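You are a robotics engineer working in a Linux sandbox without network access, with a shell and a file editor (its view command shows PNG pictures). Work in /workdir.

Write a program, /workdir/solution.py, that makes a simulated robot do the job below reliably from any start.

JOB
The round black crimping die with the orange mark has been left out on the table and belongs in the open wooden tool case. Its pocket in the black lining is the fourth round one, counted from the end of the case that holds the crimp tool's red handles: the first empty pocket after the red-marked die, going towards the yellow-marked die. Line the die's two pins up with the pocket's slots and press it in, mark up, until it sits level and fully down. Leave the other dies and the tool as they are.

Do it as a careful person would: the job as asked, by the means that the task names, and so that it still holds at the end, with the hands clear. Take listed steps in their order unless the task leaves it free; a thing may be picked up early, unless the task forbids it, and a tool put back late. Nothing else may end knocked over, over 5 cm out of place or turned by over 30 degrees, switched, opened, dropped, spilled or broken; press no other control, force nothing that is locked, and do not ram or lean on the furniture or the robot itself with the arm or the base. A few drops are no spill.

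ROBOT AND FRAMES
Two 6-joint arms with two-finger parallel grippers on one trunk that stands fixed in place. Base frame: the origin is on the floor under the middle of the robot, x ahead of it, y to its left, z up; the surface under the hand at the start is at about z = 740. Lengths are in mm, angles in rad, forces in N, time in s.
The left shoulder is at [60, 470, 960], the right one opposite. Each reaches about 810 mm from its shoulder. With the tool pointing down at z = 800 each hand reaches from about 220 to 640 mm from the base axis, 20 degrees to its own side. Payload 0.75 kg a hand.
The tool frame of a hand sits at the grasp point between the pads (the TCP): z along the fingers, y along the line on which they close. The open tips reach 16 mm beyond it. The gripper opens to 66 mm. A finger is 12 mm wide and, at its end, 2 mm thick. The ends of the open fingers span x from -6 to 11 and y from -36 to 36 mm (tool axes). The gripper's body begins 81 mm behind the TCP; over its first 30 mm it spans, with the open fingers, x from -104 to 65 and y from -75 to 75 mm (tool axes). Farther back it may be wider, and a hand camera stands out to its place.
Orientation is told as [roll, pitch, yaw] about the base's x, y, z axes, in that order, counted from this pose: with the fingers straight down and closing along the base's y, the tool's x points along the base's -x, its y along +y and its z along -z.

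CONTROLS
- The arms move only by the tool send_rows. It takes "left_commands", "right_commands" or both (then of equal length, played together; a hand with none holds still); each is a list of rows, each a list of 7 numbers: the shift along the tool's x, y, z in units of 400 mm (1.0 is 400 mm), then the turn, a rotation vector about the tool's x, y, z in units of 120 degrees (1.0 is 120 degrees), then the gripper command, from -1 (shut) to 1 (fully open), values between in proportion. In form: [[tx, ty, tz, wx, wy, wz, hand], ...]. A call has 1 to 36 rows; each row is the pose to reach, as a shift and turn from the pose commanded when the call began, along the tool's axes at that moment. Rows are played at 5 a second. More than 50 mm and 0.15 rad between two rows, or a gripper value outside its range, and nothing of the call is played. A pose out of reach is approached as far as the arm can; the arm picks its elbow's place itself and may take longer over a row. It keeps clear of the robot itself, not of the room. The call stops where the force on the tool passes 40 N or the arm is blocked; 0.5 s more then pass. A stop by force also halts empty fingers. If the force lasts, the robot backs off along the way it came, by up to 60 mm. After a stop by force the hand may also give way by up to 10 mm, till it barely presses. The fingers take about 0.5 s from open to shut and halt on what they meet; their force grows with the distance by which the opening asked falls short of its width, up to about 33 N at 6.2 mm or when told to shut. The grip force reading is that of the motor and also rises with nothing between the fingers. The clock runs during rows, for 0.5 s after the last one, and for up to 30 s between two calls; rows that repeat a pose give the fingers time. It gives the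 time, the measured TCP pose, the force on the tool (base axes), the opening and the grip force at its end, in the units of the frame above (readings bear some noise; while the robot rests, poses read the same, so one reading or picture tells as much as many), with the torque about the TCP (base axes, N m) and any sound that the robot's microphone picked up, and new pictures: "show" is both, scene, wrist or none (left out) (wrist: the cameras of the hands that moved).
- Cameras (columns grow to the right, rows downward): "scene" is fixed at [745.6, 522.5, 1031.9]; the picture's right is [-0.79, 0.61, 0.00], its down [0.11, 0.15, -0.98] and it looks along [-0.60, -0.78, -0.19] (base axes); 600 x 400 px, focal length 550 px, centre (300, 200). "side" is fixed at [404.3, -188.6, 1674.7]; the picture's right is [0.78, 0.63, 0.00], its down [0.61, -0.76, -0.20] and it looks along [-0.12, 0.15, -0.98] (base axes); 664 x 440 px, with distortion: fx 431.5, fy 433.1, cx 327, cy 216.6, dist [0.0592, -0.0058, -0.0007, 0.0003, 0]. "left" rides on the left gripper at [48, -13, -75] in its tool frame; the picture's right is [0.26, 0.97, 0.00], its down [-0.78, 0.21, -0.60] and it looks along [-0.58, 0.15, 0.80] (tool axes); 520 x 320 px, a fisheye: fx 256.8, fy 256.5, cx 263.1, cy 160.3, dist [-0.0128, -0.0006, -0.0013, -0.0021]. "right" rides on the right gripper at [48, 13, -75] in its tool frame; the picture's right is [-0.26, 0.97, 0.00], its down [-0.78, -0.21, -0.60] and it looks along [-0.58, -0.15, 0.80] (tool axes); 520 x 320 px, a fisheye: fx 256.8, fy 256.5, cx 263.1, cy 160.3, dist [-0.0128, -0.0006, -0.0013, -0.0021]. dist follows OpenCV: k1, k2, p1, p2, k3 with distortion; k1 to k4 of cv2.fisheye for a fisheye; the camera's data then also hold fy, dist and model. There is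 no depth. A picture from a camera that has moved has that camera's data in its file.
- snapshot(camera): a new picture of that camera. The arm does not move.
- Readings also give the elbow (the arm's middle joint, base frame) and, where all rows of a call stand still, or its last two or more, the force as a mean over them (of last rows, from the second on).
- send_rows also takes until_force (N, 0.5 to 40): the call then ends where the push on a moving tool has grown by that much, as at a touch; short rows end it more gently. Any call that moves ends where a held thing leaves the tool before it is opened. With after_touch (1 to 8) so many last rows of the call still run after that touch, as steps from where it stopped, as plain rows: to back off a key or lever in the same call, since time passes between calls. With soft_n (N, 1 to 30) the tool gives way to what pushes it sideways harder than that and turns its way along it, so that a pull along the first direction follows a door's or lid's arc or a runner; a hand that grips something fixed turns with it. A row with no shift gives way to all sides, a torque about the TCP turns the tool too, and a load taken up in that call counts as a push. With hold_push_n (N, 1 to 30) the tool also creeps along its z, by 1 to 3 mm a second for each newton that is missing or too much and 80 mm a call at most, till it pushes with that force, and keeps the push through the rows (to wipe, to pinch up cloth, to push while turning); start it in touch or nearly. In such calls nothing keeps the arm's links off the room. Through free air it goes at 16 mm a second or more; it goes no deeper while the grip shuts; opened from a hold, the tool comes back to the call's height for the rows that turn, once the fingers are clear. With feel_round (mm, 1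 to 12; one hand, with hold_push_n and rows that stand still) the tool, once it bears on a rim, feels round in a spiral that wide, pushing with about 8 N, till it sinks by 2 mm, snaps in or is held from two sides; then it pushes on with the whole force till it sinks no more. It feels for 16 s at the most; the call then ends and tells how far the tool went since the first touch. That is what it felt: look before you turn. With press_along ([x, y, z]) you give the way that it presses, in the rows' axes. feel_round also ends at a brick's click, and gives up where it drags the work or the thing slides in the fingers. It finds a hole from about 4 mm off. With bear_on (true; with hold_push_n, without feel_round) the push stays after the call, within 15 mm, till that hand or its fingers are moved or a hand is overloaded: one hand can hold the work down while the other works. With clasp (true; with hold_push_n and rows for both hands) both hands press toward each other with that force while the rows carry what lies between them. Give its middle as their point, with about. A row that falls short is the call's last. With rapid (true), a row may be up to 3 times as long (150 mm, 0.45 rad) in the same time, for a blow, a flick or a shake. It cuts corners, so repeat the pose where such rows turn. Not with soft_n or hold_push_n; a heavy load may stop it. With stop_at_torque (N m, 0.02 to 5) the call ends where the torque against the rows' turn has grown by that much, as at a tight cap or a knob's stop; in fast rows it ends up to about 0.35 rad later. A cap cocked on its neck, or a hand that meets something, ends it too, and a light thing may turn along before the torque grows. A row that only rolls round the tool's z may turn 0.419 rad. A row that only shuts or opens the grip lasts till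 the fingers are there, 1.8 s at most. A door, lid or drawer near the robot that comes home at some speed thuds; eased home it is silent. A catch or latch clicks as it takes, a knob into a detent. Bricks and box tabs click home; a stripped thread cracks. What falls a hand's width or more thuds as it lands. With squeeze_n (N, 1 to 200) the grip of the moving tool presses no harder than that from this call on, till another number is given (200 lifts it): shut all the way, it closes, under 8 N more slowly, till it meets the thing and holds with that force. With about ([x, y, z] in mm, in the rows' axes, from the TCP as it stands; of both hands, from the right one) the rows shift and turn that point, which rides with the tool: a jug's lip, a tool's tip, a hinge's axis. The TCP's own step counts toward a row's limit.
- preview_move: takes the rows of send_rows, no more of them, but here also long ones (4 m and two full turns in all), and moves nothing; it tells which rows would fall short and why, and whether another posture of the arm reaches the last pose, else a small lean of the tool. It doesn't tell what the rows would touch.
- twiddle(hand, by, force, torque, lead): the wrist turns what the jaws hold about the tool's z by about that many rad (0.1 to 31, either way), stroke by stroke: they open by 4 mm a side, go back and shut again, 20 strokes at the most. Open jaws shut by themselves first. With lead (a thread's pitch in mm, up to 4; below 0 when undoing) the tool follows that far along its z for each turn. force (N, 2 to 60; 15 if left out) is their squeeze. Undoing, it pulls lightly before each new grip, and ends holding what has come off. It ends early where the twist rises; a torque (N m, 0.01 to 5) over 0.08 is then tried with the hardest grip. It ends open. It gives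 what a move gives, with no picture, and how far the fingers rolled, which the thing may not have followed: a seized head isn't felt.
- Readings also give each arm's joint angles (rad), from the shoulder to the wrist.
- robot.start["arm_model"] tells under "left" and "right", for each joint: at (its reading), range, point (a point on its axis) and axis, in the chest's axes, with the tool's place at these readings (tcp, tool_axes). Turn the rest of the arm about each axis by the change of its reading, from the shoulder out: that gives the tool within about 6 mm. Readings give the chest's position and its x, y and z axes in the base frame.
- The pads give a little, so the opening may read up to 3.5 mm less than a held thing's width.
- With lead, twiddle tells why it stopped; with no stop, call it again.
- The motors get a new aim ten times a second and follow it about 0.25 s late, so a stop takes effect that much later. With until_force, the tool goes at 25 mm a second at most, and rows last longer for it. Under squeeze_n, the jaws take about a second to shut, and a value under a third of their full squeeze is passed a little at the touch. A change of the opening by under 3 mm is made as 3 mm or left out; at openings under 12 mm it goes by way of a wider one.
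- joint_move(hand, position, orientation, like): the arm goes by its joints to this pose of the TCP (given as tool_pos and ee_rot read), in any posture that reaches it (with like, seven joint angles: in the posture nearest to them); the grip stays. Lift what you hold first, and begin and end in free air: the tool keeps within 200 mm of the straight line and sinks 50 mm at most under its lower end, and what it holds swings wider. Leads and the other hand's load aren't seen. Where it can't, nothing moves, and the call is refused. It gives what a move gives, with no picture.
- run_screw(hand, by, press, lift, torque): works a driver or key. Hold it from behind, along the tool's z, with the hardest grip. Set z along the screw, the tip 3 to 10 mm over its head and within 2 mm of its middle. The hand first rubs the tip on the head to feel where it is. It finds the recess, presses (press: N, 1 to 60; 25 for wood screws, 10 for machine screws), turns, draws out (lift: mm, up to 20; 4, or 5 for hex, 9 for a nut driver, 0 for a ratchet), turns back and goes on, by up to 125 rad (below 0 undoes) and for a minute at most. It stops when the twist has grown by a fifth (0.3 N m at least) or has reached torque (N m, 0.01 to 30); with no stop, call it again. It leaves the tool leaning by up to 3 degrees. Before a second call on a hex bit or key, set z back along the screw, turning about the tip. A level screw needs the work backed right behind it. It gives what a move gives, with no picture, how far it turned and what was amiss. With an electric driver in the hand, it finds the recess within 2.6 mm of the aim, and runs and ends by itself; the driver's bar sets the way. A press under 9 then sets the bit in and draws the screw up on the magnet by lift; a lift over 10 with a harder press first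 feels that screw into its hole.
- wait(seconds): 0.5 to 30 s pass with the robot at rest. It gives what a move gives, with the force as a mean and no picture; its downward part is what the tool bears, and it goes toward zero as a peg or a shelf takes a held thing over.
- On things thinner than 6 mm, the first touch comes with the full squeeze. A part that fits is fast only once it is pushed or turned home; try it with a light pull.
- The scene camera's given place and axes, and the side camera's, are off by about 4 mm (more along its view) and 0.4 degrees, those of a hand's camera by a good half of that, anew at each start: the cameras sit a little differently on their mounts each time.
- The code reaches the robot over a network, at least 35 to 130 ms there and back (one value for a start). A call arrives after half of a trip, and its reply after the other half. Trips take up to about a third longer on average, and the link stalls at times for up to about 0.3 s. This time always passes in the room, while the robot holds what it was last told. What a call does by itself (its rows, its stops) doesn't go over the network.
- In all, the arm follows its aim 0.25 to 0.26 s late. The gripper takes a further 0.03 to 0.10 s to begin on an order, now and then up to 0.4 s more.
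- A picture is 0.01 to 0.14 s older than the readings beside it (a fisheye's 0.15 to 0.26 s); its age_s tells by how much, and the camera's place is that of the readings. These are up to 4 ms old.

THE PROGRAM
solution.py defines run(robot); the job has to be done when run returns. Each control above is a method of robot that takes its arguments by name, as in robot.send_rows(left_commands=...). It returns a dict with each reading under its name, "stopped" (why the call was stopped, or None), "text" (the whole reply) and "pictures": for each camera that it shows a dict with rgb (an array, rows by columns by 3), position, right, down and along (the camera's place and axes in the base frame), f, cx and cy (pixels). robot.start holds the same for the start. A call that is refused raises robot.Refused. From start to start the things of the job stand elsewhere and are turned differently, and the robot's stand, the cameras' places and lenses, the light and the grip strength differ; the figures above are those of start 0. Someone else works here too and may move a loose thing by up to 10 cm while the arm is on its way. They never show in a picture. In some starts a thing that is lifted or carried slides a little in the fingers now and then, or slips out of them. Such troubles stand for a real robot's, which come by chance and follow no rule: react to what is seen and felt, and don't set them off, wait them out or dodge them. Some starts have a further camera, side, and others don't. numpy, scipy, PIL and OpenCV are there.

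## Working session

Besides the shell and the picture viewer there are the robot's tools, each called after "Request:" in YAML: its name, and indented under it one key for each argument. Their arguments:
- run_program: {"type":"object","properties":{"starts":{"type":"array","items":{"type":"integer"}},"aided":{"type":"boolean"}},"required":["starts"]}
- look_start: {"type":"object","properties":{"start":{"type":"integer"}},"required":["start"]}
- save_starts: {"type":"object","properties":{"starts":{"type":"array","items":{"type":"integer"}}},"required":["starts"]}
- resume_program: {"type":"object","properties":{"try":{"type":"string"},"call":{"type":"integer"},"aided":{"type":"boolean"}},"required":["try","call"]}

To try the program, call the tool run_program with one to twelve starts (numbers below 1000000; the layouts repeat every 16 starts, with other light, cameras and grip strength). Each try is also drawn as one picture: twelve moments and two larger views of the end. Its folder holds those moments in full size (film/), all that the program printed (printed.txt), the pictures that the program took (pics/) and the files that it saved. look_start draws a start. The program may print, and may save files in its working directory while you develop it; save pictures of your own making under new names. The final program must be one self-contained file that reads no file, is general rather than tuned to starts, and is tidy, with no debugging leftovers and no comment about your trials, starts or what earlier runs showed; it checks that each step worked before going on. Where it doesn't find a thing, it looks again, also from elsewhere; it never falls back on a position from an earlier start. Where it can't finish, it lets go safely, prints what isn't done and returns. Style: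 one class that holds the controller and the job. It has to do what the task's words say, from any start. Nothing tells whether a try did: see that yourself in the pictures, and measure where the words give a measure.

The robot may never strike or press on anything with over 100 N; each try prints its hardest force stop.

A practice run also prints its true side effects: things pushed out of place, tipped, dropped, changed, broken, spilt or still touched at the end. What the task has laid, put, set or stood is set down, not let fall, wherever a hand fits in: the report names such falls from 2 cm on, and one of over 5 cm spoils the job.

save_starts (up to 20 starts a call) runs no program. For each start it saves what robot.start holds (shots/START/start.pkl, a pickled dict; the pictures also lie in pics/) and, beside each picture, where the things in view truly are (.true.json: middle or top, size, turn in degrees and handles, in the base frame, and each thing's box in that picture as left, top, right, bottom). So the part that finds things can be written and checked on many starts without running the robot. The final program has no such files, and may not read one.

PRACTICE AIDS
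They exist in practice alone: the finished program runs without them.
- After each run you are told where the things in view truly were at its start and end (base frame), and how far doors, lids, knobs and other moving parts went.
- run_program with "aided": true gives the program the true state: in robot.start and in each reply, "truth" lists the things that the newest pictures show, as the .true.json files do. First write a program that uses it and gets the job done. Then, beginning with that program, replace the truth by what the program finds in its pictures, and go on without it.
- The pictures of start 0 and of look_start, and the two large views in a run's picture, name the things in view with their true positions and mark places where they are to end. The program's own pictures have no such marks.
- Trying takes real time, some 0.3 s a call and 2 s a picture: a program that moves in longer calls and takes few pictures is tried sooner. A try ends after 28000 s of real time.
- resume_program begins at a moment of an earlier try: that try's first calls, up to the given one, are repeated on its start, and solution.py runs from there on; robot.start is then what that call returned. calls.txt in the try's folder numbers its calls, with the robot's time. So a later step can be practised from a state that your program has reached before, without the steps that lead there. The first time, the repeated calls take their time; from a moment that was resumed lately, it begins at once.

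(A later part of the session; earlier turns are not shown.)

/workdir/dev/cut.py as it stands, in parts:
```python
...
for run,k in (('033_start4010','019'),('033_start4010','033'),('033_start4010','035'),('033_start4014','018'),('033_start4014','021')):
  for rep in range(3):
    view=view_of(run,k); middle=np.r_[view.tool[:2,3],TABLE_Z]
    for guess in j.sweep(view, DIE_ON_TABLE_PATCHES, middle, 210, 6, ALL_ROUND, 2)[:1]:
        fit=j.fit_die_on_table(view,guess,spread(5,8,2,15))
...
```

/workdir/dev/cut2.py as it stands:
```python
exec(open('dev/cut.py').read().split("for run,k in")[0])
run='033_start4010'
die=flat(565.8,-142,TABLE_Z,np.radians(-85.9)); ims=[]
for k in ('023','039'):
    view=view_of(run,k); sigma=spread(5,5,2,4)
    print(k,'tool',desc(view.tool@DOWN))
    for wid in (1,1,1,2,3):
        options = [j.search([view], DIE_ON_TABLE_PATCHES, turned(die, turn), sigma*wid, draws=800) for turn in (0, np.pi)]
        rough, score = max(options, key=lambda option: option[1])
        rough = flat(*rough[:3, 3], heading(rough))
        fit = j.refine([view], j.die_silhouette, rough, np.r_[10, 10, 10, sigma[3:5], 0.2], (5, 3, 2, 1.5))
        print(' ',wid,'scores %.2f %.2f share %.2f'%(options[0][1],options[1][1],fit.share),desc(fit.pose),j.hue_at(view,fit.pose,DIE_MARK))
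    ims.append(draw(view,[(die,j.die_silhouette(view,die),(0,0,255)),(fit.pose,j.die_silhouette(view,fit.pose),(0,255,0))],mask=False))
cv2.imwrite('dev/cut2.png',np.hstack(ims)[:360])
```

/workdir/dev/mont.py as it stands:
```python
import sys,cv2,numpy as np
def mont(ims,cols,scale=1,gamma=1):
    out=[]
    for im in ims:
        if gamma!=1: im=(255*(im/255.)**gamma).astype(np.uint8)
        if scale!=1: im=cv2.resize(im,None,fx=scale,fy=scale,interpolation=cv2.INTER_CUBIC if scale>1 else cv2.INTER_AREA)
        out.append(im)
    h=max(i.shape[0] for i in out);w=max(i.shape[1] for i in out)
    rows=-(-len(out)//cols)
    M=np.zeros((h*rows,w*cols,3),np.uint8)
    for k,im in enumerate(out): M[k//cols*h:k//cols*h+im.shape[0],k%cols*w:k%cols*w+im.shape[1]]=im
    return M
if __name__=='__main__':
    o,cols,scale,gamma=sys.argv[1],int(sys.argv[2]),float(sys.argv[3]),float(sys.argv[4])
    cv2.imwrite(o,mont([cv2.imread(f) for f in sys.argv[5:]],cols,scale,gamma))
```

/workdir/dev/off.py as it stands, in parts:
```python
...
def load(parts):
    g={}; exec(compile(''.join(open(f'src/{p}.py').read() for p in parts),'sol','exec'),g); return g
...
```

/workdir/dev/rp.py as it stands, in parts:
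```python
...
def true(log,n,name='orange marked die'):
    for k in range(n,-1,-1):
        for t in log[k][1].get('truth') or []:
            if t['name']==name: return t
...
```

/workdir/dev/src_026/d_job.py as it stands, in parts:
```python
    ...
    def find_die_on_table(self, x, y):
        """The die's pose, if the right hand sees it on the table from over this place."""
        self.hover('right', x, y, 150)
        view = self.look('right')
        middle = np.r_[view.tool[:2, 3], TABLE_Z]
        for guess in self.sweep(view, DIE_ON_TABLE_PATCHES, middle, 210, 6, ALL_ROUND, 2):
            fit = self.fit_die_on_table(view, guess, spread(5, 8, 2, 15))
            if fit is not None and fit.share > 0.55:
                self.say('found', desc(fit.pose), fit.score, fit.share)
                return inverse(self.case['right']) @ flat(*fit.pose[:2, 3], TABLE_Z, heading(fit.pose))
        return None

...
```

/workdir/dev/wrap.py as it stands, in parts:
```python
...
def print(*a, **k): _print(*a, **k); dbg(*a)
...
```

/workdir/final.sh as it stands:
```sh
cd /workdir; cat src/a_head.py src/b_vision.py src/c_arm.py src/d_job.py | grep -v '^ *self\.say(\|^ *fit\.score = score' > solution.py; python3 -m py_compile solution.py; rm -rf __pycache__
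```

```bash
cd /workdir && timeout 550 python3 dev/cut.py
```

```text
033_start4010 019 [ 565.8  -141.88  743.02] rpy [ -0.52  -1.5  -85.89] share 0.96 count 65 in sight 0.42
033_start4010 019 [ 565.83 -141.86  742.93] rpy [ -0.5   -1.47 -85.89] share 0.96 count 65 in sight 0.42
033_start4010 019 [ 565.8  -141.89  743.07] rpy [ -0.51  -1.51 -85.91] share 0.96 count 65 in sight 0.42
033_start4010 033 None
033_start4010 033 None
033_start4010 033 None
033_start4010 035 [ 565.85 -142.38  736.99] rpy [ -0.17  -0.42 -85.33] share 0.98 count 124 in sight 1.00
033_start4010 035 [ 565.84 -142.37  737.01] rpy [ -0.19  -0.43 -85.33] share 0.98 count 124 in sight 1.00
033_start4010 035 [ 565.84 -142.38  737.01] rpy [ -0.22  -0.43 -85.33] share 0.98 count 124 in sight 1.00
033_start4014 018 None
033_start4014 018 None
033_start4014 018 None
033_start4014 021 [ 528.61 -256.12  737.9 ] rpy [  0.36  -0.22 -61.41] share 0.90 count 115 in sight 1.00
033_start4014 021 [ 528.6  -256.11  737.94] rpy [  0.37  -0.22 -61.4 ] share 0.90 count 115 in sight 1.00
033_start4014 021 [ 528.6  -256.12  737.94] rpy [  0.37  -0.21 -61.4 ] share 0.90 count 115 in sight 1.00
390 77 5
   -530 ++#############################...+
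   -502 .++############################++##
   -474 ...+###############################
   -446 ....++#############################
   -418 .....++############################
   -390 .....+++###########################
   -362 ......++###########################
   -334 .......++##########################
   -306 ........+##########################
   -278 ........++#########################
   -250 ........++######################.++
390 177 5
   -530 ++#############################...+
   -502 .++############################++##
   -474 ...+###############################
   -446 ....++#############################
   -418 .....++############################
   -390 .....+++###########################
   -362 ......++###########################
   -334 .......++##########################
   -306 ........+##########################
   -278 ........++#########################
   -250 ........++######################+++
490 77 5
   -530 ++#############################...+
   -502 .++################################
   -474 ...+###############################
   -446 ....++#############################
   -418 .....++############################
   -390 .....+++###########################
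   -362 ......++###########################
   -334 .......++##########################
   -306 ........+##########################
   -278 ........++#########################
   -250 ........++#########################
490 177 5
   -530 ++#############################....
   -502 .++################################
   -474 ...+###############################
   -446 ....++#############################
   -418 .....++############################
   -390 .....+++###########################
   -362 ......++###########################
   -334 .......++##########################
   -306 ........+##########################
   -278 ........++###+#####################
   -250 ........++#########################
```

```bash
cd /workdir && cp -r src dev/src_v3 && sed -i 's/^TABLE_LOOKOUTS = .*/TABLE_LOOKOUTS = [(90, -360), (50, -290), (40, -440), (150, -320), (0, -360), (-60, -320)]/' src/a_head.py && sed -i 's/fit.share > 0.55:/fit.share > 0.7:/' src/d_job.py && bash final.sh && diff solution.py dev/final_v3.py; timeout 500 python3 dev/cut.py | tail -48
```

```text
48c48
< TABLE_LOOKOUTS = [(90, -360), (50, -290), (40, -440), (150, -320), (0, -360), (-60, -320)]
---
> TABLE_LOOKOUTS = [(90, -360), (50, -290), (40, -440), (150, -320), (0, -360)]
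859c859
<             if fit is not None and fit.share > 0.7:
---
>             if fit is not None and fit.share > 0.55:
390 77 6
   -530 ++#############################...+
   -502 ###############################++##
   -474 ###################################
   -446 ###################################
   -418 ###################################
   -390 +##################################
   -362 ++#################################
   -334 .++################################
   -306 ..++###############################
   -278 ..++###############################
   -250 ...++####+######################.++
390 177 6
   -530 ++#############################...+
   -502 ###############################++##
   -474 ###################################
   -446 ###################################
   -418 ###################################
   -390 +##################################
   -362 ++#################################
   -334 .++################################
   -306 ..++###############################
   -278 ..++###############################
   -250 ...++####+######################+++
490 77 6
   -530 ++#############################...+
   -502 ###################################
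   -474 ###################################
   -446 ###################################
   -418 ###################################
   -390 +##################################
   -362 ++#################################
   -334 .++################################
   -306 ..++###############################
   -278 ..++###############################
   -250 ...++####+#########################
490 177 6
   -530 ++#############################....
   -502 ###################################
   -474 ###################################
   -446 ###################################
   -418 ###################################
   -390 +##################################
   -362 ++#################################
   -334 .++################################
   -306 ..++###############################
   -278 ..++###############################
   -250 ...++####+#########################
```

```bash
cd /workdir && cp solution.py dev/final_v4.py && sed -i 's/^TABLE_LOOKOUTS = .*/TABLE_LOOKOUTS = [(-60, -320), (90, -360), (50, -290), (40, -440), (150, -320), (0, -360)]/' solution.py && grep -n '^TABLE_LOOKOUTS' solution.py; python3 - <<'E'
import json,glob
for s in range(16):
    f=glob.glob(f'shots/{s}/pics/*scene.true.json')
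    if not f: continue
    t=json.load(open(f[0]))
    t=t if isinstance(t,list) else t.get('things',t)
    print(s,[(x.get('name'),x.get('middle') or x.get('top')) for x in t if 'case' in x.get('name','') or 'orange' in x.get('name','')][:3])
E
```

```text
48:TABLE_LOOKOUTS = [(-60, -320), (90, -360), (50, -290), (40, -440), (150, -320), (0, -360)]
0 [('orange marked die', None), ('crimp tool case', None), ('case lid', None)]
1 [('orange marked die', None), ('crimp tool case', None), ('case lid', None)]
2 [('orange marked die', None), ('crimp tool case', None), ('case lid', None)]
3 [('orange marked die', None), ('crimp tool case', None), ('second case latch', None)]
4 [('orange marked die', None), ('crimp tool case', None), ('second case latch', None)]
5 [('orange marked die', None), ('crimp tool case', None), ('case lid', None)]
6 [('orange marked die', None), ('crimp tool case', None)]
7 [('orange marked die', None), ('crimp tool case', None), ('second case latch', None)]
8 [('orange marked die', None), ('crimp tool case', None), ('case lid', None)]
9 [('orange marked die', None), ('crimp tool case', None), ('case lid', None)]
10 [('orange marked die', None), ('crimp tool case', None), ('case lid', None)]
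11 [('orange marked die', None), ('crimp tool case', None)]
12 [('orange marked die', None), ('crimp tool case', None), ('case lid', None)]
13 [('orange marked die', None), ('crimp tool case', None), ('case lid', None)]
14 [('orange marked die', None), ('crimp tool case', None), ('case lid', None)]
15 [('orange marked die', None), ('crimp tool case', None), ('case lid', None)]
```

```bash
cd /workdir && python3 - <<'E'
import json,glob
for s in range(16):
    f=glob.glob(f'shots/{s}/pics/*scene.true.json')
    t=json.load(open(f[0]))
    t=t if isinstance(t,list) else t.get('things',t)
    print(s,[{k:v for k,v in x.items() if k not in('box','size','name','handles')} for x in t if x.get('name') in('orange marked die','crimp tool case')])
E
```

```text
0 [{'centre': [461.0, -288.0, 746.0], 'yaw': -53.0, 'tilt': 0, 'foot_top_z': [740.0, 752.0]}, {'centre': [427.0, 44.0, 755.0], 'yaw': -90.0, 'tilt': 0, 'foot_top_z': [740.0, 770.0]}]
1 [{'centre': [513.0, -208.0, 746.0], 'yaw': 55.0, 'tilt': 0, 'foot_top_z': [740.0, 752.0]}, {'centre': [427.0, 145.0, 755.0], 'yaw': -90.0, 'tilt': 0, 'foot_top_z': [740.0, 770.0]}]
2 [{'centre': [608.0, -224.0, 746.0], 'yaw': 135.0, 'tilt': 0, 'foot_top_z': [740.0, 752.0]}, {'centre': [477.0, 94.0, 755.0], 'yaw': -90.0, 'tilt': 0, 'foot_top_z': [740.0, 770.0]}]
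3 [{'centre': [564.0, -249.0, 746.0], 'yaw': -39.0, 'tilt': 0, 'foot_top_z': [740.0, 752.0]}, {'centre': [477.0, 94.0, 755.0], 'yaw': -90.0, 'tilt': 0, 'foot_top_z': [740.0, 770.0]}]
4 [{'centre': [550.0, -267.0, 746.0], 'yaw': -70.0, 'tilt': 0, 'foot_top_z': [740.0, 752.0]}, {'centre': [427.0, 94.0, 755.0], 'yaw': -90.0, 'tilt': 0, 'foot_top_z': [740.0, 770.0]}]
5 [{'centre': [479.0, -172.0, 746.0], 'yaw': -8.0, 'tilt': 0, 'foot_top_z': [740.0, 752.0]}, {'centre': [477.0, 145.0, 755.0], 'yaw': -90.0, 'tilt': 0, 'foot_top_z': [740.0, 770.0]}]
6 [{'centre': [542.0, -311.0, 746.0], 'yaw': 168.0, 'tilt': 0, 'foot_top_z': [740.0, 752.0]}, {'centre': [477.0, 45.0, 755.0], 'yaw': -90.0, 'tilt': 0, 'foot_top_z': [740.0, 770.0]}]
7 [{'centre': [563.0, -268.0, 746.0], 'yaw': 108.0, 'tilt': 0, 'foot_top_z': [740.0, 752.0]}, {'centre': [477.0, 44.0, 755.0], 'yaw': -90.0, 'tilt': 0, 'foot_top_z': [740.0, 770.0]}]
8 [{'centre': [525.0, -298.0, 746.0], 'yaw': 45.0, 'tilt': 0, 'foot_top_z': [740.0, 752.0]}, {'centre': [477.0, 94.0, 755.0], 'yaw': -90.0, 'tilt': 0, 'foot_top_z': [740.0, 770.0]}]
9 [{'centre': [536.0, -300.0, 746.0], 'yaw': -14.0, 'tilt': 0, 'foot_top_z': [740.0, 752.0]}, {'centre': [477.0, 94.0, 755.0], 'yaw': -90.0, 'tilt': 0, 'foot_top_z': [740.0, 770.0]}]
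10 [{'centre': [569.0, -142.0, 746.0], 'yaw': 6.0, 'tilt': 0, 'foot_top_z': [740.0, 752.0]}, {'centre': [527.0, 144.0, 755.0], 'yaw': -90.0, 'tilt': 0, 'foot_top_z': [740.0, 770.0]}]
11 [{'centre': [672.0, -260.0, 746.0], 'yaw': 162.0, 'tilt': 0, 'foot_top_z': [740.0, 752.0]}, {'centre': [527.0, 44.0, 755.0], 'yaw': -90.0, 'tilt': 0, 'foot_top_z': [740.0, 770.0]}]
12 [{'centre': [484.0, -271.0, 746.0], 'yaw': 149.0, 'tilt': 0, 'foot_top_z': [740.0, 752.0]}, {'centre': [477.0, 44.0, 755.0], 'yaw': -90.0, 'tilt': 0, 'foot_top_z': [740.0, 770.0]}]
13 [{'centre': [552.0, -218.0, 746.0], 'yaw': -76.0, 'tilt': 0, 'foot_top_z': [740.0, 752.0]}, {'centre': [427.0, 95.0, 755.0], 'yaw': -90.0, 'tilt': 0, 'foot_top_z': [740.0, 770.0]}]
14 [{'centre': [529.0, -262.0, 746.0], 'yaw': 29.0, 'tilt': 0, 'foot_top_z': [740.0, 752.0]}, {'centre': [527.0, 44.0, 755.0], 'yaw': -90.0, 'tilt': 0, 'foot_top_z': [740.0, 770.0]}]
15 [{'centre': [582.0, -238.0, 746.0], 'yaw': -95.0, 'tilt': 0, 'foot_top_z': [740.0, 752.0]}, {'centre': [527.0, 94.0, 755.0], 'yaw': -90.0, 'tilt': 0, 'foot_top_z': [740.0, 770.0]}]
```

Request:
run_program:
  starts: [0,1,10,14]

```text
start 0: the program ran to its end; ended at 187 s after 123 calls; force stops 0; side effects: none; picture: runs/034_start0/film.png
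truly, at the start (base frame, mm): orange marked die middle [461.0, -288.0, 746.0], turned -53.0 degrees; fourth die pocket top [390.0, 77.0, 751.0], turned -90.0 degrees; test set power switch middle [631.0, -466.0, 889.0], turned to -14.0 degrees (shut -14.0, open 14.0); red marked die middle [391.0, 113.0, 757.0], turned -90.0 degrees; yellow marked die middle [390.0, 2.0, 757.0], turned -90.0 degrees; locator die middle [382.0, -37.0, 757.0], turned -90.0 degrees; crimp tool case middle [427.0, 44.0, 755.0], turned -90.0 degrees; crimp tool handle middle [439.0, 133.0, 759.0], turned to -0.0 degrees (shut 0.0, open 13.0); crimp gauge middle [466.0, 110.0, 753.0], turned -84.0 degrees; spare screw packet middle [417.0, -72.0, 757.0], turned -90.0 degrees; crimp tool middle [472.0, 45.0, 759.0], turned -90.0 degrees; crimp ram middle [455.0, -55.0, 758.0], slid to -0.0 (shut 0.0, open 4.0); small hex key middle [393.0, -102.0, 752.0], turned -90.0 degrees; test phone cord middle [425.0, 279.0, 769.0]; instruction sheet middle [586.0, 34.0, 824.0], its own corners [[642.0, -108.0, 876.0], [642.0, 176.0, 876.0], [530.0, 176.0, 772.0], [530.0, -108.0, 773.0]], 76% lying open; case lid middle [592.0, 44.0, 821.0], turned to 137.0 degrees (shut 0.0, open 137.0)
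truly, at the end (base frame, mm): orange marked die middle [391.0, 76.0, 757.0], turned -90.0 degrees; fourth die pocket top [390.0, 77.0, 751.0], turned -90.0 degrees; green tie wire middle [405.0, 421.0, 758.0]; test phone cord middle [425.0, 279.0, 769.0]; gun lever middle [404.0, 473.0, 753.0], turned to -0.0 degrees (shut 0.0, open 20.0); carton lid middle [491.0, 352.0, 775.0], turned to 238.7 degrees (shut 0.0, open 240.0); termination gun middle [422.0, 477.0, 753.0], turned -90.0 degrees; phone hook switch middle [500.0, 290.0, 780.0], slid to 0.0 (shut 0.0, open 8.0); wire hook middle [429.0, 513.0, 751.0], turned -56.0 degrees; red jumper wire middle [431.0, 261.0, 745.0]; outer fold of the carton lid middle [489.0, 384.0, 741.0], turned to 0.7 degrees (shut -58.0, open 150.0); phone carton middle [493.0, 279.0, 775.0], turned -90.0 degrees; test phone middle [501.0, 286.0, 771.0], turned -90.0 degrees; small hex key middle [393.0, -102.0, 752.0], turned -90.0 degrees; test set power switch middle [631.0, -466.0, 889.0], turned to -14.0 degrees (shut -14.0, open 14.0); gun lever middle [543.0, 484.0, 753.0], turned to -0.0 degrees (shut 0.0, open 20.0)
truly, parts that move: test set power switch turns from -14 (shut) to 14 (open) degrees: -14 at the start, -14 to -14 on the way, -14 at the end; crimp tool handle turns from 0 (shut) to 13 (open) degrees: -0 at the start, -0 to -0 on the way, -0 at the end; crimp ram slides from 0 (shut) to 4 (open) mm: -0 at the start, -0 to -0 on the way, -0 at the end; case lid turns from 0 (shut) to 137 (open) degrees: 137 at the start, 137 to 137 on the way, 137 at the end; gun lever turns from 0 (shut) to 20 (open) degrees: -0 at the start, -0 to -0 on the way, -0 at the end; carton lid turns from 0 (shut) to 240 (open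) degrees: 238.7 at the start, 238.7 to 238.7 on the way, 238.7 at the end; phone hook switch slides from 0 (shut) to 8 (open) mm: 0 at the start, 0 to 0 on the way, 0 at the end; outer fold of the carton lid turns from -58 (shut) to 150 (open) degrees: 0.7 at the start, 0.7 to 0.7 on the way, 0.7 at the end
Starting the step again: the right hand has lost its hold on the die.
The die sits level and fully down in its pocket.

start 1: the program ran to its end; ended at 237 s after 166 calls; force stops 0; side effects: none; picture: runs/034_start1/film.png
truly, at the start (base frame, mm): orange marked die middle [513.0, -208.0, 746.0], turned 55.0 degrees; fourth die pocket top [390.0, 177.0, 751.0], turned -90.0 degrees; red marked die middle [391.0, 213.0, 757.0], turned -90.0 degrees; yellow marked die middle [390.0, 102.0, 757.0], turned -90.0 degrees; crimp tool case middle [427.0, 145.0, 755.0], turned -90.0 degrees; crimp tool handle middle [439.0, 233.0, 759.0], turned to -0.0 degrees (shut 0.0, open 13.0); crimp gauge middle [466.0, 210.0, 753.0], turned -84.0 degrees; crimp tool middle [472.0, 145.0, 759.0], turned -90.0 degrees; locator die middle [382.0, 63.0, 757.0], turned -90.0 degrees; instruction sheet middle [586.0, 134.0, 824.0], its own corners [[642.0, -8.0, 876.0], [641.0, 276.0, 876.0], [530.0, 276.0, 772.0], [530.0, -8.0, 773.0]], 76% lying open; case lid middle [592.0, 144.0, 821.0], turned to 137.0 degrees (shut 0.0, open 137.0); crimp ram middle [455.0, 46.0, 758.0], slid to -0.0 (shut 0.0, open 4.0); spare screw packet middle [417.0, 28.0, 757.0], turned -90.0 degrees; test phone plug middle [416.0, 342.0, 749.0], turned -90.0 degrees; small hex key middle [393.0, -2.0, 752.0], turned -90.0 degrees; test phone cord middle [425.0, 379.0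, 769.0]
truly, at the end (base frame, mm): orange marked die middle [392.0, 175.0, 757.0], turned -90.0 degrees; fourth die pocket top [390.0, 177.0, 751.0], turned -90.0 degrees; test phone cord middle [425.0, 379.0, 769.0]; test phone plug middle [416.0, 342.0, 749.0], turned -90.0 degrees; phone hook switch middle [500.0, 390.0, 780.0], slid to 0.0 (shut 0.0, open 8.0); carton lid middle [491.0, 452.0, 775.0], turned to 238.7 degrees (shut 0.0, open 240.0); phone carton middle [493.0, 379.0, 775.0], turned -90.0 degrees; green tie wire middle [405.0, 521.0, 758.0]; test phone middle [501.0, 386.0, 771.0], turned -90.0 degrees; red marked die middle [391.0, 213.0, 757.0], turned -90.0 degrees; crimp tool handle middle [439.0, 233.0, 759.0], turned to -0.0 degrees (shut 0.0, open 13.0); test set power switch middle [631.0, -366.0, 889.0], turned to -14.0 degrees (shut -14.0, open 14.0); gun lever middle [404.0, 573.0, 753.0], turned to -0.0 degrees (shut 0.0, open 20.0); outer fold of the carton lid middle [489.0, 484.0, 741.0], turned to 0.7 degrees (shut -58.0, open 150.0); termination gun middle [422.0, 577.0, 753.0], turned -90.0 degrees; crimp gauge middle [466.0, 210.0, 753.0], turned -84.0 degrees
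truly, parts that move: crimp tool handle turns from 0 (shut) to 13 (open) degrees: -0 at the start, -0 to -0 on the way, -0 at the end; case lid turns from 0 (shut) to 137 (open) degrees: 137 at the start, 137 to 137 on the way, 137 at the end; crimp ram slides from 0 (shut) to 4 (open) mm: -0 at the start, -0 to -0 on the way, -0 at the end; phone hook switch slides from 0 (shut) to 8 (open) mm: 0 at the start, 0 to 0 on the way, 0 at the end; carton lid turns from 0 (shut) to 240 (open) degrees: 238.7 at the start, 238.7 to 238.7 on the way, 238.7 at the end; test set power switch turns from -14 (shut) to 14 (open) degrees: -14 at the start, -14 to -14 on the way, -14 at the end; gun lever turns from 0 (shut) to 20 (open) degrees: -0 at the start, -0 to -0 on the way, -0 at the end; outer fold of the carton lid turns from -58 (shut) to 150 (open) degrees: 0.7 at the start, 0.7 to 0.7 on the way, 0.7 at the end
Starting the step again: the die is not seen where it was.
The die sits level and fully down in its pocket.

start 10: the program ran to its end; ended at 201 s after 127 calls; force stops 0; side effects: none; picture: runs/034_start10/film.png
truly, at the start (base frame, mm): orange marked die middle [569.0, -142.0, 746.0], turned 6.0 degrees; fourth die pocket top [490.0, 177.0, 751.0], turned -90.0 degrees; red marked die middle [491.0, 213.0, 757.0], turned -90.0 degrees; yellow marked die middle [490.0, 102.0, 757.0], turned -90.0 degrees; crimp tool handle middle [539.0, 233.0, 759.0], turned to -0.0 degrees (shut 0.0, open 13.0); small hex key middle [493.0, -2.0, 752.0], turned -90.0 degrees; crimp tool case middle [527.0, 144.0, 755.0], turned -90.0 degrees; locator die middle [482.0, 63.0, 757.0], turned -90.0 degrees; crimp gauge middle [566.0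, 210.0, 753.0], turned -84.0 degrees; spare screw packet middle [517.0, 28.0, 757.0], turned -90.0 degrees; crimp tool middle [572.0, 145.0, 759.0], turned -90.0 degrees; test phone cord middle [525.0, 379.0, 769.0]; crimp ram middle [555.0, 45.0, 758.0], slid to -0.0 (shut 0.0, open 4.0); red jumper wire middle [531.0, 361.0, 745.0]; instruction sheet middle [686.0, 134.0, 824.0], its own corners [[742.0, -8.0, 876.0], [742.0, 276.0, 876.0], [630.0, 276.0, 772.0], [630.0, -8.0, 773.0]], 76% lying open; case lid middle [692.0, 144.0, 821.0], turned to 137.0 degrees (shut 0.0, open 137.0)
truly, at the end (base frame, mm): orange marked die middle [490.0, 176.0, 757.0], turned -90.0 degrees; fourth die pocket top [490.0, 177.0, 751.0], turned -90.0 degrees; test phone cord middle [525.0, 379.0, 769.0]; red jumper wire middle [531.0, 361.0, 745.0]; green tie wire middle [505.0, 521.0, 758.0]; red marked die middle [491.0, 213.0, 757.0], turned -90.0 degrees; phone hook switch middle [600.0, 390.0, 780.0], slid to 0.0 (shut 0.0, open 8.0); carton lid middle [591.0, 451.0, 775.0], turned to 238.7 degrees (shut 0.0, open 240.0); crimp tool handle middle [539.0, 232.0, 759.0], turned to -0.0 degrees (shut 0.0, open 13.0); phone carton middle [593.0, 379.0, 775.0], turned -90.0 degrees; gun lever middle [504.0, 573.0, 753.0], turned to -0.0 degrees (shut 0.0, open 20.0); test phone middle [601.0, 386.0, 771.0], turned -90.0 degrees; termination gun middle [523.0, 577.0, 753.0], turned -90.0 degrees; outer fold of the carton lid middle [589.0, 484.0, 741.0], turned to 0.7 degrees (shut -58.0, open 150.0); zero key middle [660.0, 386.0, 803.0], slid to -0.0 (shut 0.0, open 2.0); hash key middle [660.0, 375.0, 803.0], slid to -0.0 (shut 0.0, open 2.0)
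truly, parts that move: crimp tool handle turns from 0 (shut) to 13 (open) degrees: -0 at the start, -0 to -0 on the way, -0 at the end; crimp ram slides from 0 (shut) to 4 (open) mm: -0 at the start, -0 to -0 on the way, -0 at the end; case lid turns from 0 (shut) to 137 (open) degrees: 137 at the start, 137 to 137 on the way, 137 at the end; second case latch turns from 0 (shut) to 110 (open) degrees: 84 at the start, 84 to 84.1 on the way, 84.1 at the end; phone hook switch slides from 0 (shut) to 8 (open) mm: 0 at the start, 0 to 0 on the way, 0 at the end; carton lid turns from 0 (shut) to 240 (open) degrees: 238.7 at the start, 238.7 to 238.7 on the way, 238.7 at the end; gun lever turns from 0 (shut) to 20 (open) degrees: -0 at the start, -0 to -0 on the way, -0 at the end; outer fold of the carton lid turns from -58 (shut) to 150 (open) degrees: 0.7 at the start, 0.7 to 0.7 on the way, 0.7 at the end
The die sits level and fully down in its pocket.

start 14: the program ran to its end; ended at 294 s after 183 calls; force stops 0; side effects: none; picture: runs/034_start14/film.png
truly, at the start (base frame, mm): orange marked die middle [529.0, -262.0, 746.0], turned 29.0 degrees; fourth die pocket top [490.0, 77.0, 751.0], turned -90.0 degrees; yellow marked die middle [490.0, 2.0, 757.0], turned -90.0 degrees; red marked die middle [491.0, 113.0, 757.0], turned -90.0 degrees; locator die middle [482.0, -37.0, 757.0], turned -90.0 degrees; small hex key middle [493.0, -102.0, 752.0], turned -90.0 degrees; crimp tool case middle [527.0, 44.0, 755.0], turned -90.0 degrees; crimp tool handle middle [539.0, 133.0, 759.0], turned to -0.0 degrees (shut 0.0, open 13.0); spare screw packet middle [517.0, -72.0, 757.0], turned -90.0 degrees; crimp tool middle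 [572.0, 45.0, 759.0], turned -90.0 degrees; crimp ram middle [555.0, -55.0, 758.0], slid to -0.0 (shut 0.0, open 4.0); crimp gauge middle [566.0, 110.0, 753.0], turned -84.0 degrees; instruction sheet middle [686.0, 34.0, 824.0], its own corners [[742.0, -108.0, 876.0], [742.0, 176.0, 876.0], [630.0, 176.0, 772.0], [630.0, -108.0, 773.0]], 76% lying open; case lid middle [692.0, 44.0, 821.0], turned to 137.0 degrees (shut 0.0, open 137.0); phone carton middle [593.0, 279.0, 775.0], turned -90.0 degrees; test phone middle [601.0, 286.0, 771.0], turned -90.0 degrees
truly, at the end (base frame, mm): orange marked die middle [490.0, 77.0, 757.0], turned -90.0 degrees; fourth die pocket top [490.0, 77.0, 751.0], turned -90.0 degrees; gun lever middle [504.0, 473.0, 753.0], turned to -0.0 degrees (shut 0.0, open 20.0); test phone cord middle [525.0, 279.0, 769.0]; termination gun middle [522.0, 477.0, 753.0], turned -90.0 degrees; wire hook middle [529.0, 513.0, 751.0], turned -56.0 degrees; carton lid middle [591.0, 351.0, 775.0], turned to 238.7 degrees (shut 0.0, open 240.0); outer fold of the carton lid middle [589.0, 384.0, 741.0], turned to 0.7 degrees (shut -58.0, open 150.0); phone carton middle [593.0, 279.0, 775.0], turned -90.0 degrees; test phone middle [601.0, 286.0, 771.0], turned -90.0 degrees; small hex key middle [493.0, -102.0, 752.0], turned -90.0 degrees; clamp screw middle [547.0, 601.0, 756.0], turned to -0.0 degrees (shut 0.0, open 360.0); red marked die middle [491.0, 113.0, 757.0], turned -90.0 degrees; crimp tool handle middle [539.0, 133.0, 759.0], turned to -0.0 degrees (shut 0.0, open 13.0); spare screw packet middle [517.0, -72.0, 757.0], turned -90.0 degrees; gun lever middle [643.0, 484.0, 753.0], turned to -0.0 degrees (shut 0.0, open 20.0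)
truly, parts that move: crimp tool handle turns from 0 (shut) to 13 (open) degrees: -0 at the start, -0 to -0 on the way, -0 at the end; crimp ram slides from 0 (shut) to 4 (open) mm: -0 at the start, -0 to -0 on the way, -0 at the end; case lid turns from 0 (shut) to 137 (open) degrees: 137 at the start, 137 to 137 on the way, 137 at the end; second case latch turns from 0 (shut) to 110 (open) degrees: 84 at the start, 84 to 84 on the way, 84 at the end; gun lever turns from 0 (shut) to 20 (open) degrees: -0 at the start, -0 to -0 on the way, -0 at the end; carton lid turns from 0 (shut) to 240 (open) degrees: 238.7 at the start, 238.7 to 238.7 on the way, 238.7 at the end; outer fold of the carton lid turns from -58 (shut) to 150 (open) degrees: 0.7 at the start, 0.7 to 0.7 on the way, 0.7 at the end; clamp screw turns from 0 (shut) to 360 (open) degrees: -0 at the start, -0 to -0 on the way, -0 at the end
Starting the step again: the die is not seen where it was.
Starting the step again: the right hand has lost its hold on the die.
Starting the step again: the left hand has lost its hold on the die.
The die sits level and fully down in its pocket.
```

View /workdir/runs/034_start1/film.png

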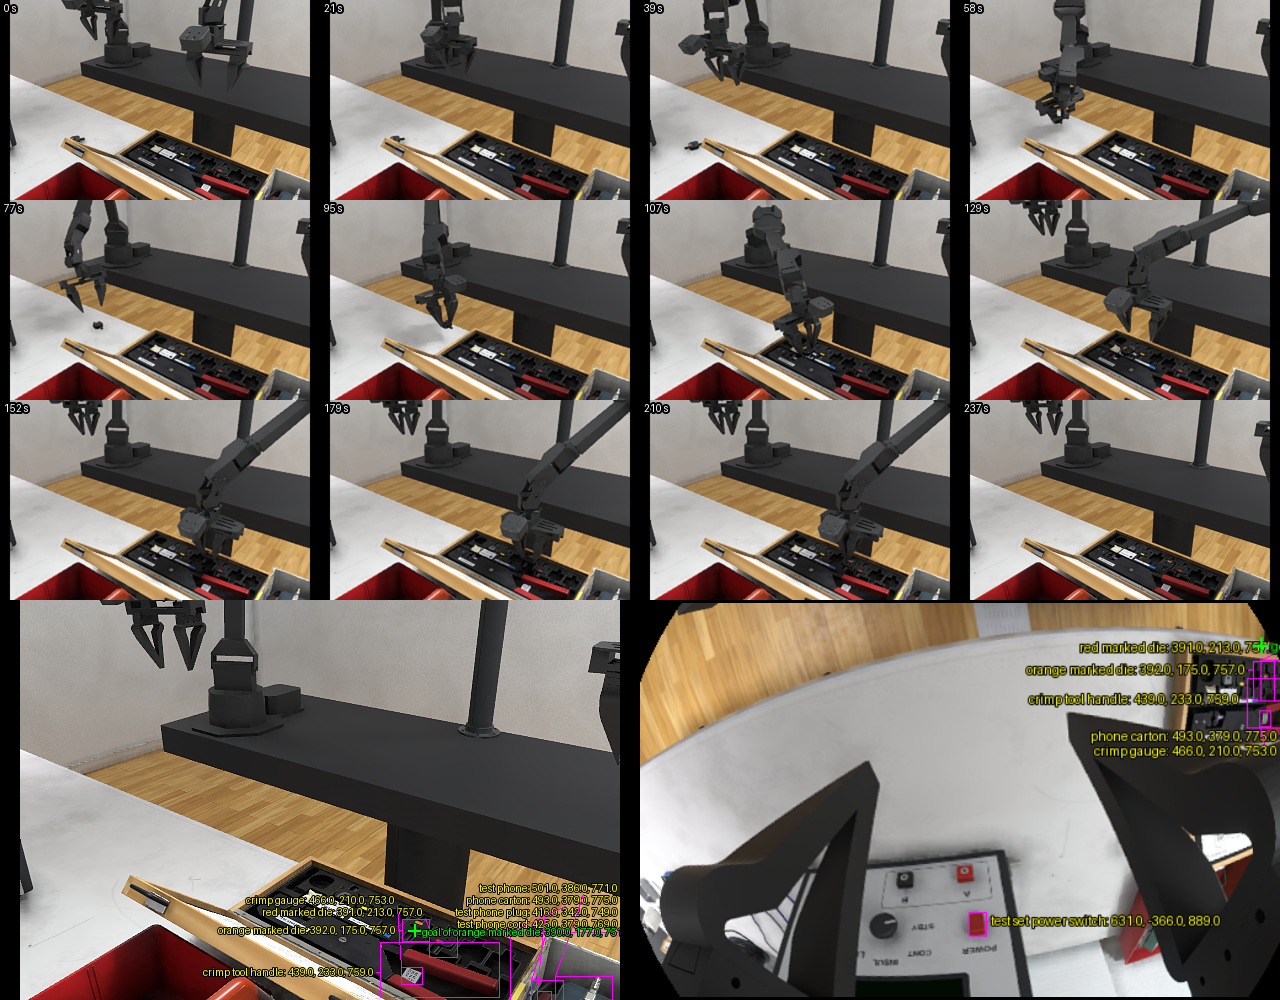

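```bash
cd /workdir && for r in 034_start1 034_start14; do ls runs/$r/pics/*_right.png | head -12 | tr '\n' ' '; echo; done
python3 - <<'E'
import cv2,glob,numpy as np
rows=[]
for r in ('034_start1','034_start14'):
    fs=sorted(glob.glob(f'runs/{r}/pics/*_right.png'))[1:9]
    ims=[]
    for f in fs:
        im=cv2.resize(cv2.imread(f),(390,240)); cv2.putText(im,r[4:]+' '+f.split('/')[-1][:3],(5,18),0,0.6,(0,0,255),2); ims.append(im)
    rows+= [np.hstack(ims[:4]),np.hstack(ims[4:8])]
cv2.imwrite('dev/sheet34.png',np.vstack(rows))
E
```

```text
runs/034_start1/pics/000_right.png runs/034_start1/pics/012_right.png runs/034_start1/pics/014_right.png runs/034_start1/pics/018_right.png runs/034_start1/pics/022_right.png runs/034_start1/pics/031_right.png runs/034_start1/pics/035_right.png runs/034_start1/pics/037_right.png runs/034_start1/pics/040_right.png runs/034_start1/pics/053_right.png runs/034_start1/pics/057_right.png runs/034_start1/pics/059_right.png 
runs/034_start14/pics/000_right.png runs/034_start14/pics/012_right.png runs/034_start14/pics/015_right.png runs/034_start14/pics/018_right.png runs/034_start14/pics/023_right.png runs/034_start14/pics/034_right.png runs/034_start14/pics/036_right.png runs/034_start14/pics/040_right.png runs/034_start14/pics/044_right.png runs/034_start14/pics/046_right.png runs/034_start14/pics/048_right.png runs/034_start14/pics/065_right.png 
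```

View /workdir/dev/sheet34.png

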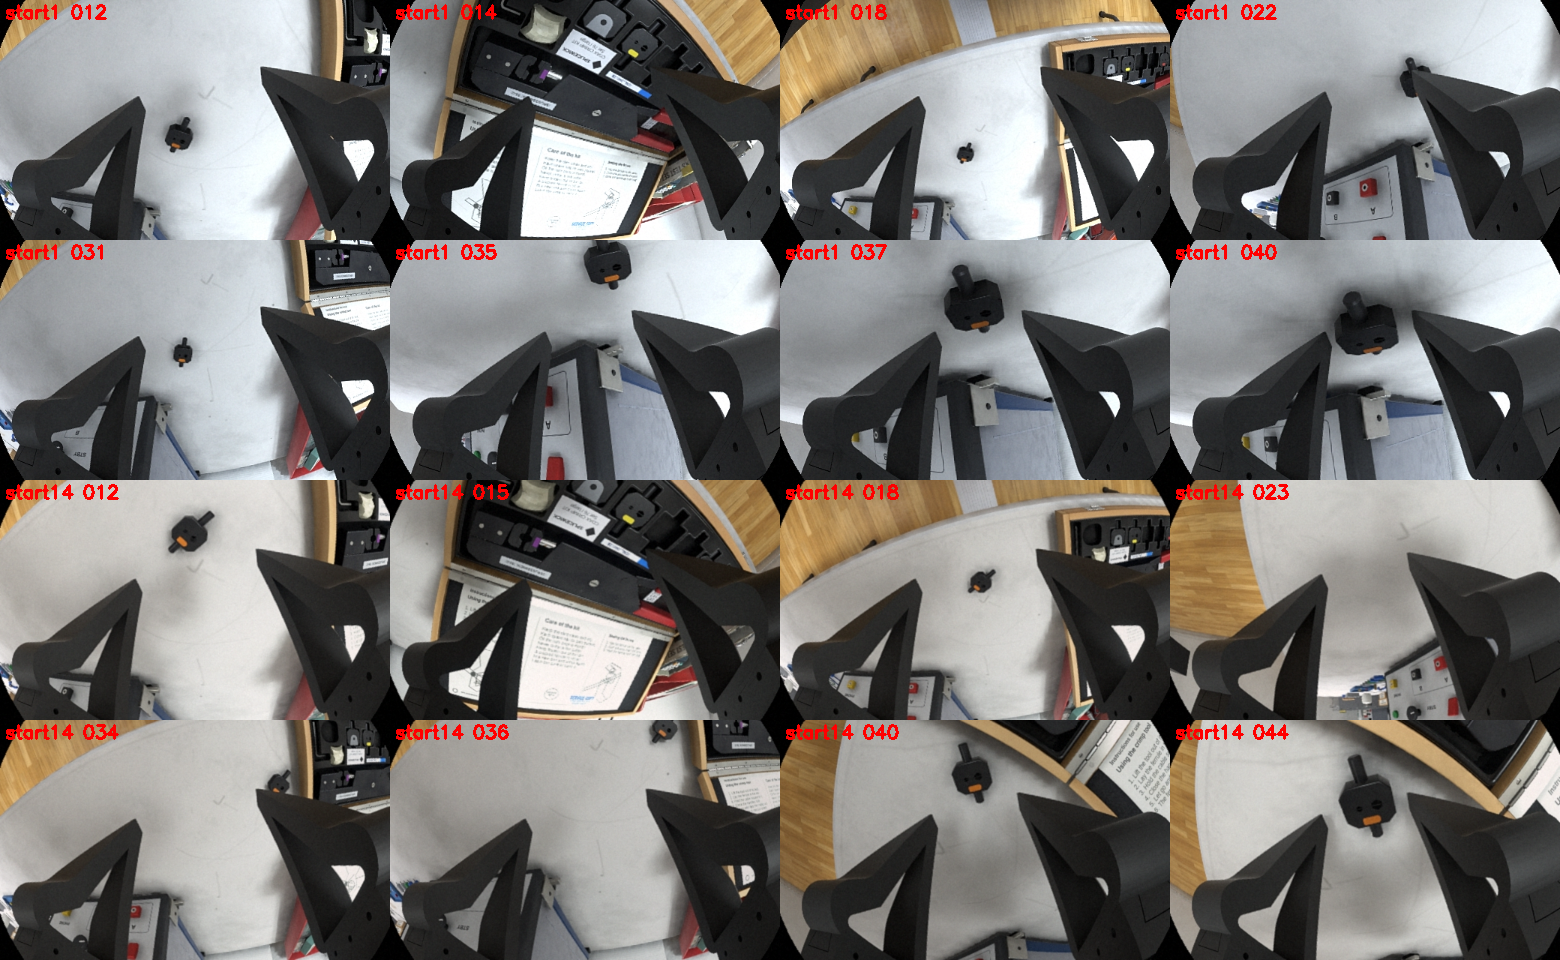

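```bash
cd /workdir && cp dev/final_v4.py solution.py && cat dev/rp.py | head -20 && sed -e '/^# coverage/,$d' -e "s/^for run,k in .*/for run,k in (('034_start14','034'),('034_start14','036'),('034_start14','018'),('034_start1','018'),('034_start1','031')):/" -e 's/ALL_ROUND, 2)\[:1\]/ALL_ROUND, 2)/' -e 's/range(3)/range(1)/' dev/cut.py > dev/cut2.py && python3 dev/cut2.py; grep -n "def fit_die_on_table" -A32 solution.py; grep -n "def sweep" -A40 solution.py
```

```text
import sys,pickle,time,json,glob,os; sys.path.insert(0,'dev')
import numpy as np,cv2
from mont import mont
np.set_printoptions(suppress=True,linewidth=200,precision=2)
G={}; exec(compile(''.join(open(f'src/{p}.py').read() for p in ['a_head','b_vision','c_arm','d_job']),'sol','exec'),G)
globals().update({k:v for k,v in G.items() if not k.startswith('__')})
def desc(T): return '%s rpy %s'%(T[:3,3],Rotation.from_matrix(T[:3,:3]).as_euler('xyz',degrees=True))
G['desc']=desc
DieJob.say=lambda self,*a: print(*a)
def loadlog(run): return pickle.load(open(glob.glob(f'runs/{run}*/log.pkl')[0],'rb'))
def at(log,n):
    """job with the state at call n (a snapshot); gives job, view"""
    j=DieJob(SimpleNamespace(start=log[0][1],Refused=KeyboardInterrupt))
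    for k in range(n+1):
        if 'left_tool_pos' in log[k][1]: j.reading=log[k][1]
    st=log[n][2]
    if st:
        j.case=st['case']; j.mount=st['mount']
        for h in j.arms:
            j.arms[h].error=st['error'][h]; j.arms[h].aim=st['aim'][h]; j.arms[h].sag=st['sag'][h]
034_start14 034 None
034_start14 034 None
034_start14 034 None
034_start14 034 None
034_start14 036 [ 561.15 -171.72  740.35] rpy [  0.07   0.09 -46.85] share 0.97 count 92 in sight 0.61
034_start14 036 None
034_start14 036 None
034_start14 036 None
034_start14 018 [ 533.66 -262.57  735.12] rpy [ -0.07  -0.06 -61.12] share 0.98 count 117 in sight 1.00
034_start14 018 None
034_start14 018 None
034_start14 018 None
034_start1 018 [ 515.86 -213.33  742.12] rpy [  2.01  -0.01 -38.62] share 0.98 count 99 in sight 1.00
034_start1 018 None
034_start1 018 None
034_start1 018 None
034_start1 031 [ 575.11 -234.97  743.74] rpy [  0.08  -1.   -29.48] share 0.99 count 112 in sight 1.00
034_start1 031 None
034_start1 031 None
034_start1 031 None
571:    def fit_die_on_table(self, view, guess, sigma):
572-        """The pose of the die against the bright table, or None."""
573-        options = [self.search([view], DIE_ON_TABLE_PATCHES, turned(guess, turn), sigma, draws=800)
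574-                   for turn in (0, np.pi)]
575-        rough, score = max(options, key=lambda option: option[1])
576-        rough = flat(*rough[:3, 3], heading(rough))
577-        fit = self.refine([view], self.die_silhouette, rough, np.r_[10, 10, 10, sigma[3:5], 0.2], (5, 3, 2, 1.5))
578-        return fit if score > 0.55 and fit.share > 0.4 and self.is_orange(view, fit.pose) else None
579-
580-    def fit_die_top(self, views, guess, sigma):
581-        """The pose of the die by its mark and the two holes in its top, or None."""
582-        rough, score = self.search(views, DIE_PATCHES, guess, sigma, draws=800)
583-        fit = self.refine(views, lambda *_: DIE_TOP_EDGES, rough, sigma, (4, 3, 2, 1.5))
584-        good = score > 0.6 and fit.share > 0.6 and fit.count > 15 or fit.share > 0.85 and fit.count > 40
585-        return fit if good and self.is_orange(views[0], fit.pose) else None
586-
587-    # ---- moving
588-
589-    def opening(self, hand):
590-        return self.reading[hand + '_opening']
591-
592-    def read_pose(self, hand):
593-        placed = pose(self.reading[hand + '_tool_pos'])
594-        placed[:3, :3] = Rotation.from_euler('xyz', self.reading[hand + '_ee_rot']).as_matrix() @ DOWN[:3, :3]
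595-        return placed
596-
597-    def tool(self, hand):
598-        """The tool's pose, with its lean and height put right by what its camera saw."""
599-        return nudged(self.read_pose(hand), self.arms[hand].error)
600-
601-    def level(self, view, seen, height):
602-        """Learn the hand's error from a thing that truly lies level at this height; gives its pose."""
603-        arm = self.arms[view.hand]
425:    def sweep(self, view, model, middle, reach, pitch, yaws, blur):
426-        """The best few level poses on a grid round the middle, well apart from one another."""
427-        offsets = np.arange(-reach, reach + 1, pitch)
428-        places = np.array(list(product(offsets, offsets, [0.0])))
429-        places = places[self.in_sight(view, places + middle)]
430-        steps = np.array([(*place, 0, 0, yaw) for place in places for yaw in yaws]).reshape(-1, 6)
431-        if not len(steps):
432-            return []
433-        scores = self.likeness(view, model, pose(middle), steps, middle, blur)
434-        found = []
435-        while len(found) < 4 and scores.max() > 0.25:
436-            best = steps[scores.argmax()]
437-            found.append(pose(middle + best[:3], best[3:]))
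438-            scores[np.linalg.norm(steps[:, :2] - best[:2], axis=1) < 30] = 0
439-        return found
440-
441-    @staticmethod
442-    def measure_edges(view, placed, edges, reach):
443-        """For each model edge point in view: the nearest clear edge across it, and its weight."""
444-        points = carry(placed, edges[:, :3])
445-        pixels = project(view, points)
446-        along = project(view, points + 0.1 * edges[:, 3:6] @ placed[:3, :3].T) - pixels
447-        along /= np.linalg.norm(along, axis=1, keepdims=True) + 1e-9
448-        across = along[:, ::-1] * [-1, 1]
449-        offsets = np.arange(-reach - 1, reach + 1.01, 0.25)
450-        line = pixels[:, None] + across[:, None] * offsets[:, None]
451-        profile = np.zeros(line.shape[:2])
452-        for number, channel in enumerate(view.channels):
453-            values = sum(sample(channel, line + along[:, None] * side, cv2.INTER_CUBIC) for side in (-1, 0, 1))
454-            profile += values / 3 * (edges[:, 6:] == number)
455-        slope = profile[:, 4:] - profile[:, :-4]
456-        offsets = offsets[2:-2]
457-        crests = slope[:, 2:-2] * (slope[:, 2:-2] >= np.maximum(slope[:, :-4], slope[:, 4:]))
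458-        peak = (crests * (1 - 0.4 * (offsets[2:-2] / (reach + 0.5)) ** 2)).argmax(1) + 2
459-        before, top, after = (slope[np.arange(len(edges)), peak + k] for k in (-2, 0, 2))
460-        shift = 0.25 * (before - after) / np.minimum(before - 2 * top + after, -1e-6)
461-        found = pixels + across * (offsets[peak] + np.clip(shift, -0.5, 0.5))[:, None]
462-        weight = np.clip(top / 12, 0, 1) * (top > 1.5) * (top >= np.maximum(before, after))
463-        free = sample(view.free, pixels[None], cv2.INTER_NEAREST)[0] > 0
464-        return edges[free, :3], found[free], across[free], weight[free]
465-
```

```bash
cd /workdir && bash final.sh && cmp solution.py dev/final_v4.py && echo same && ls runs | grep -c start50
```

```text
same
0
```

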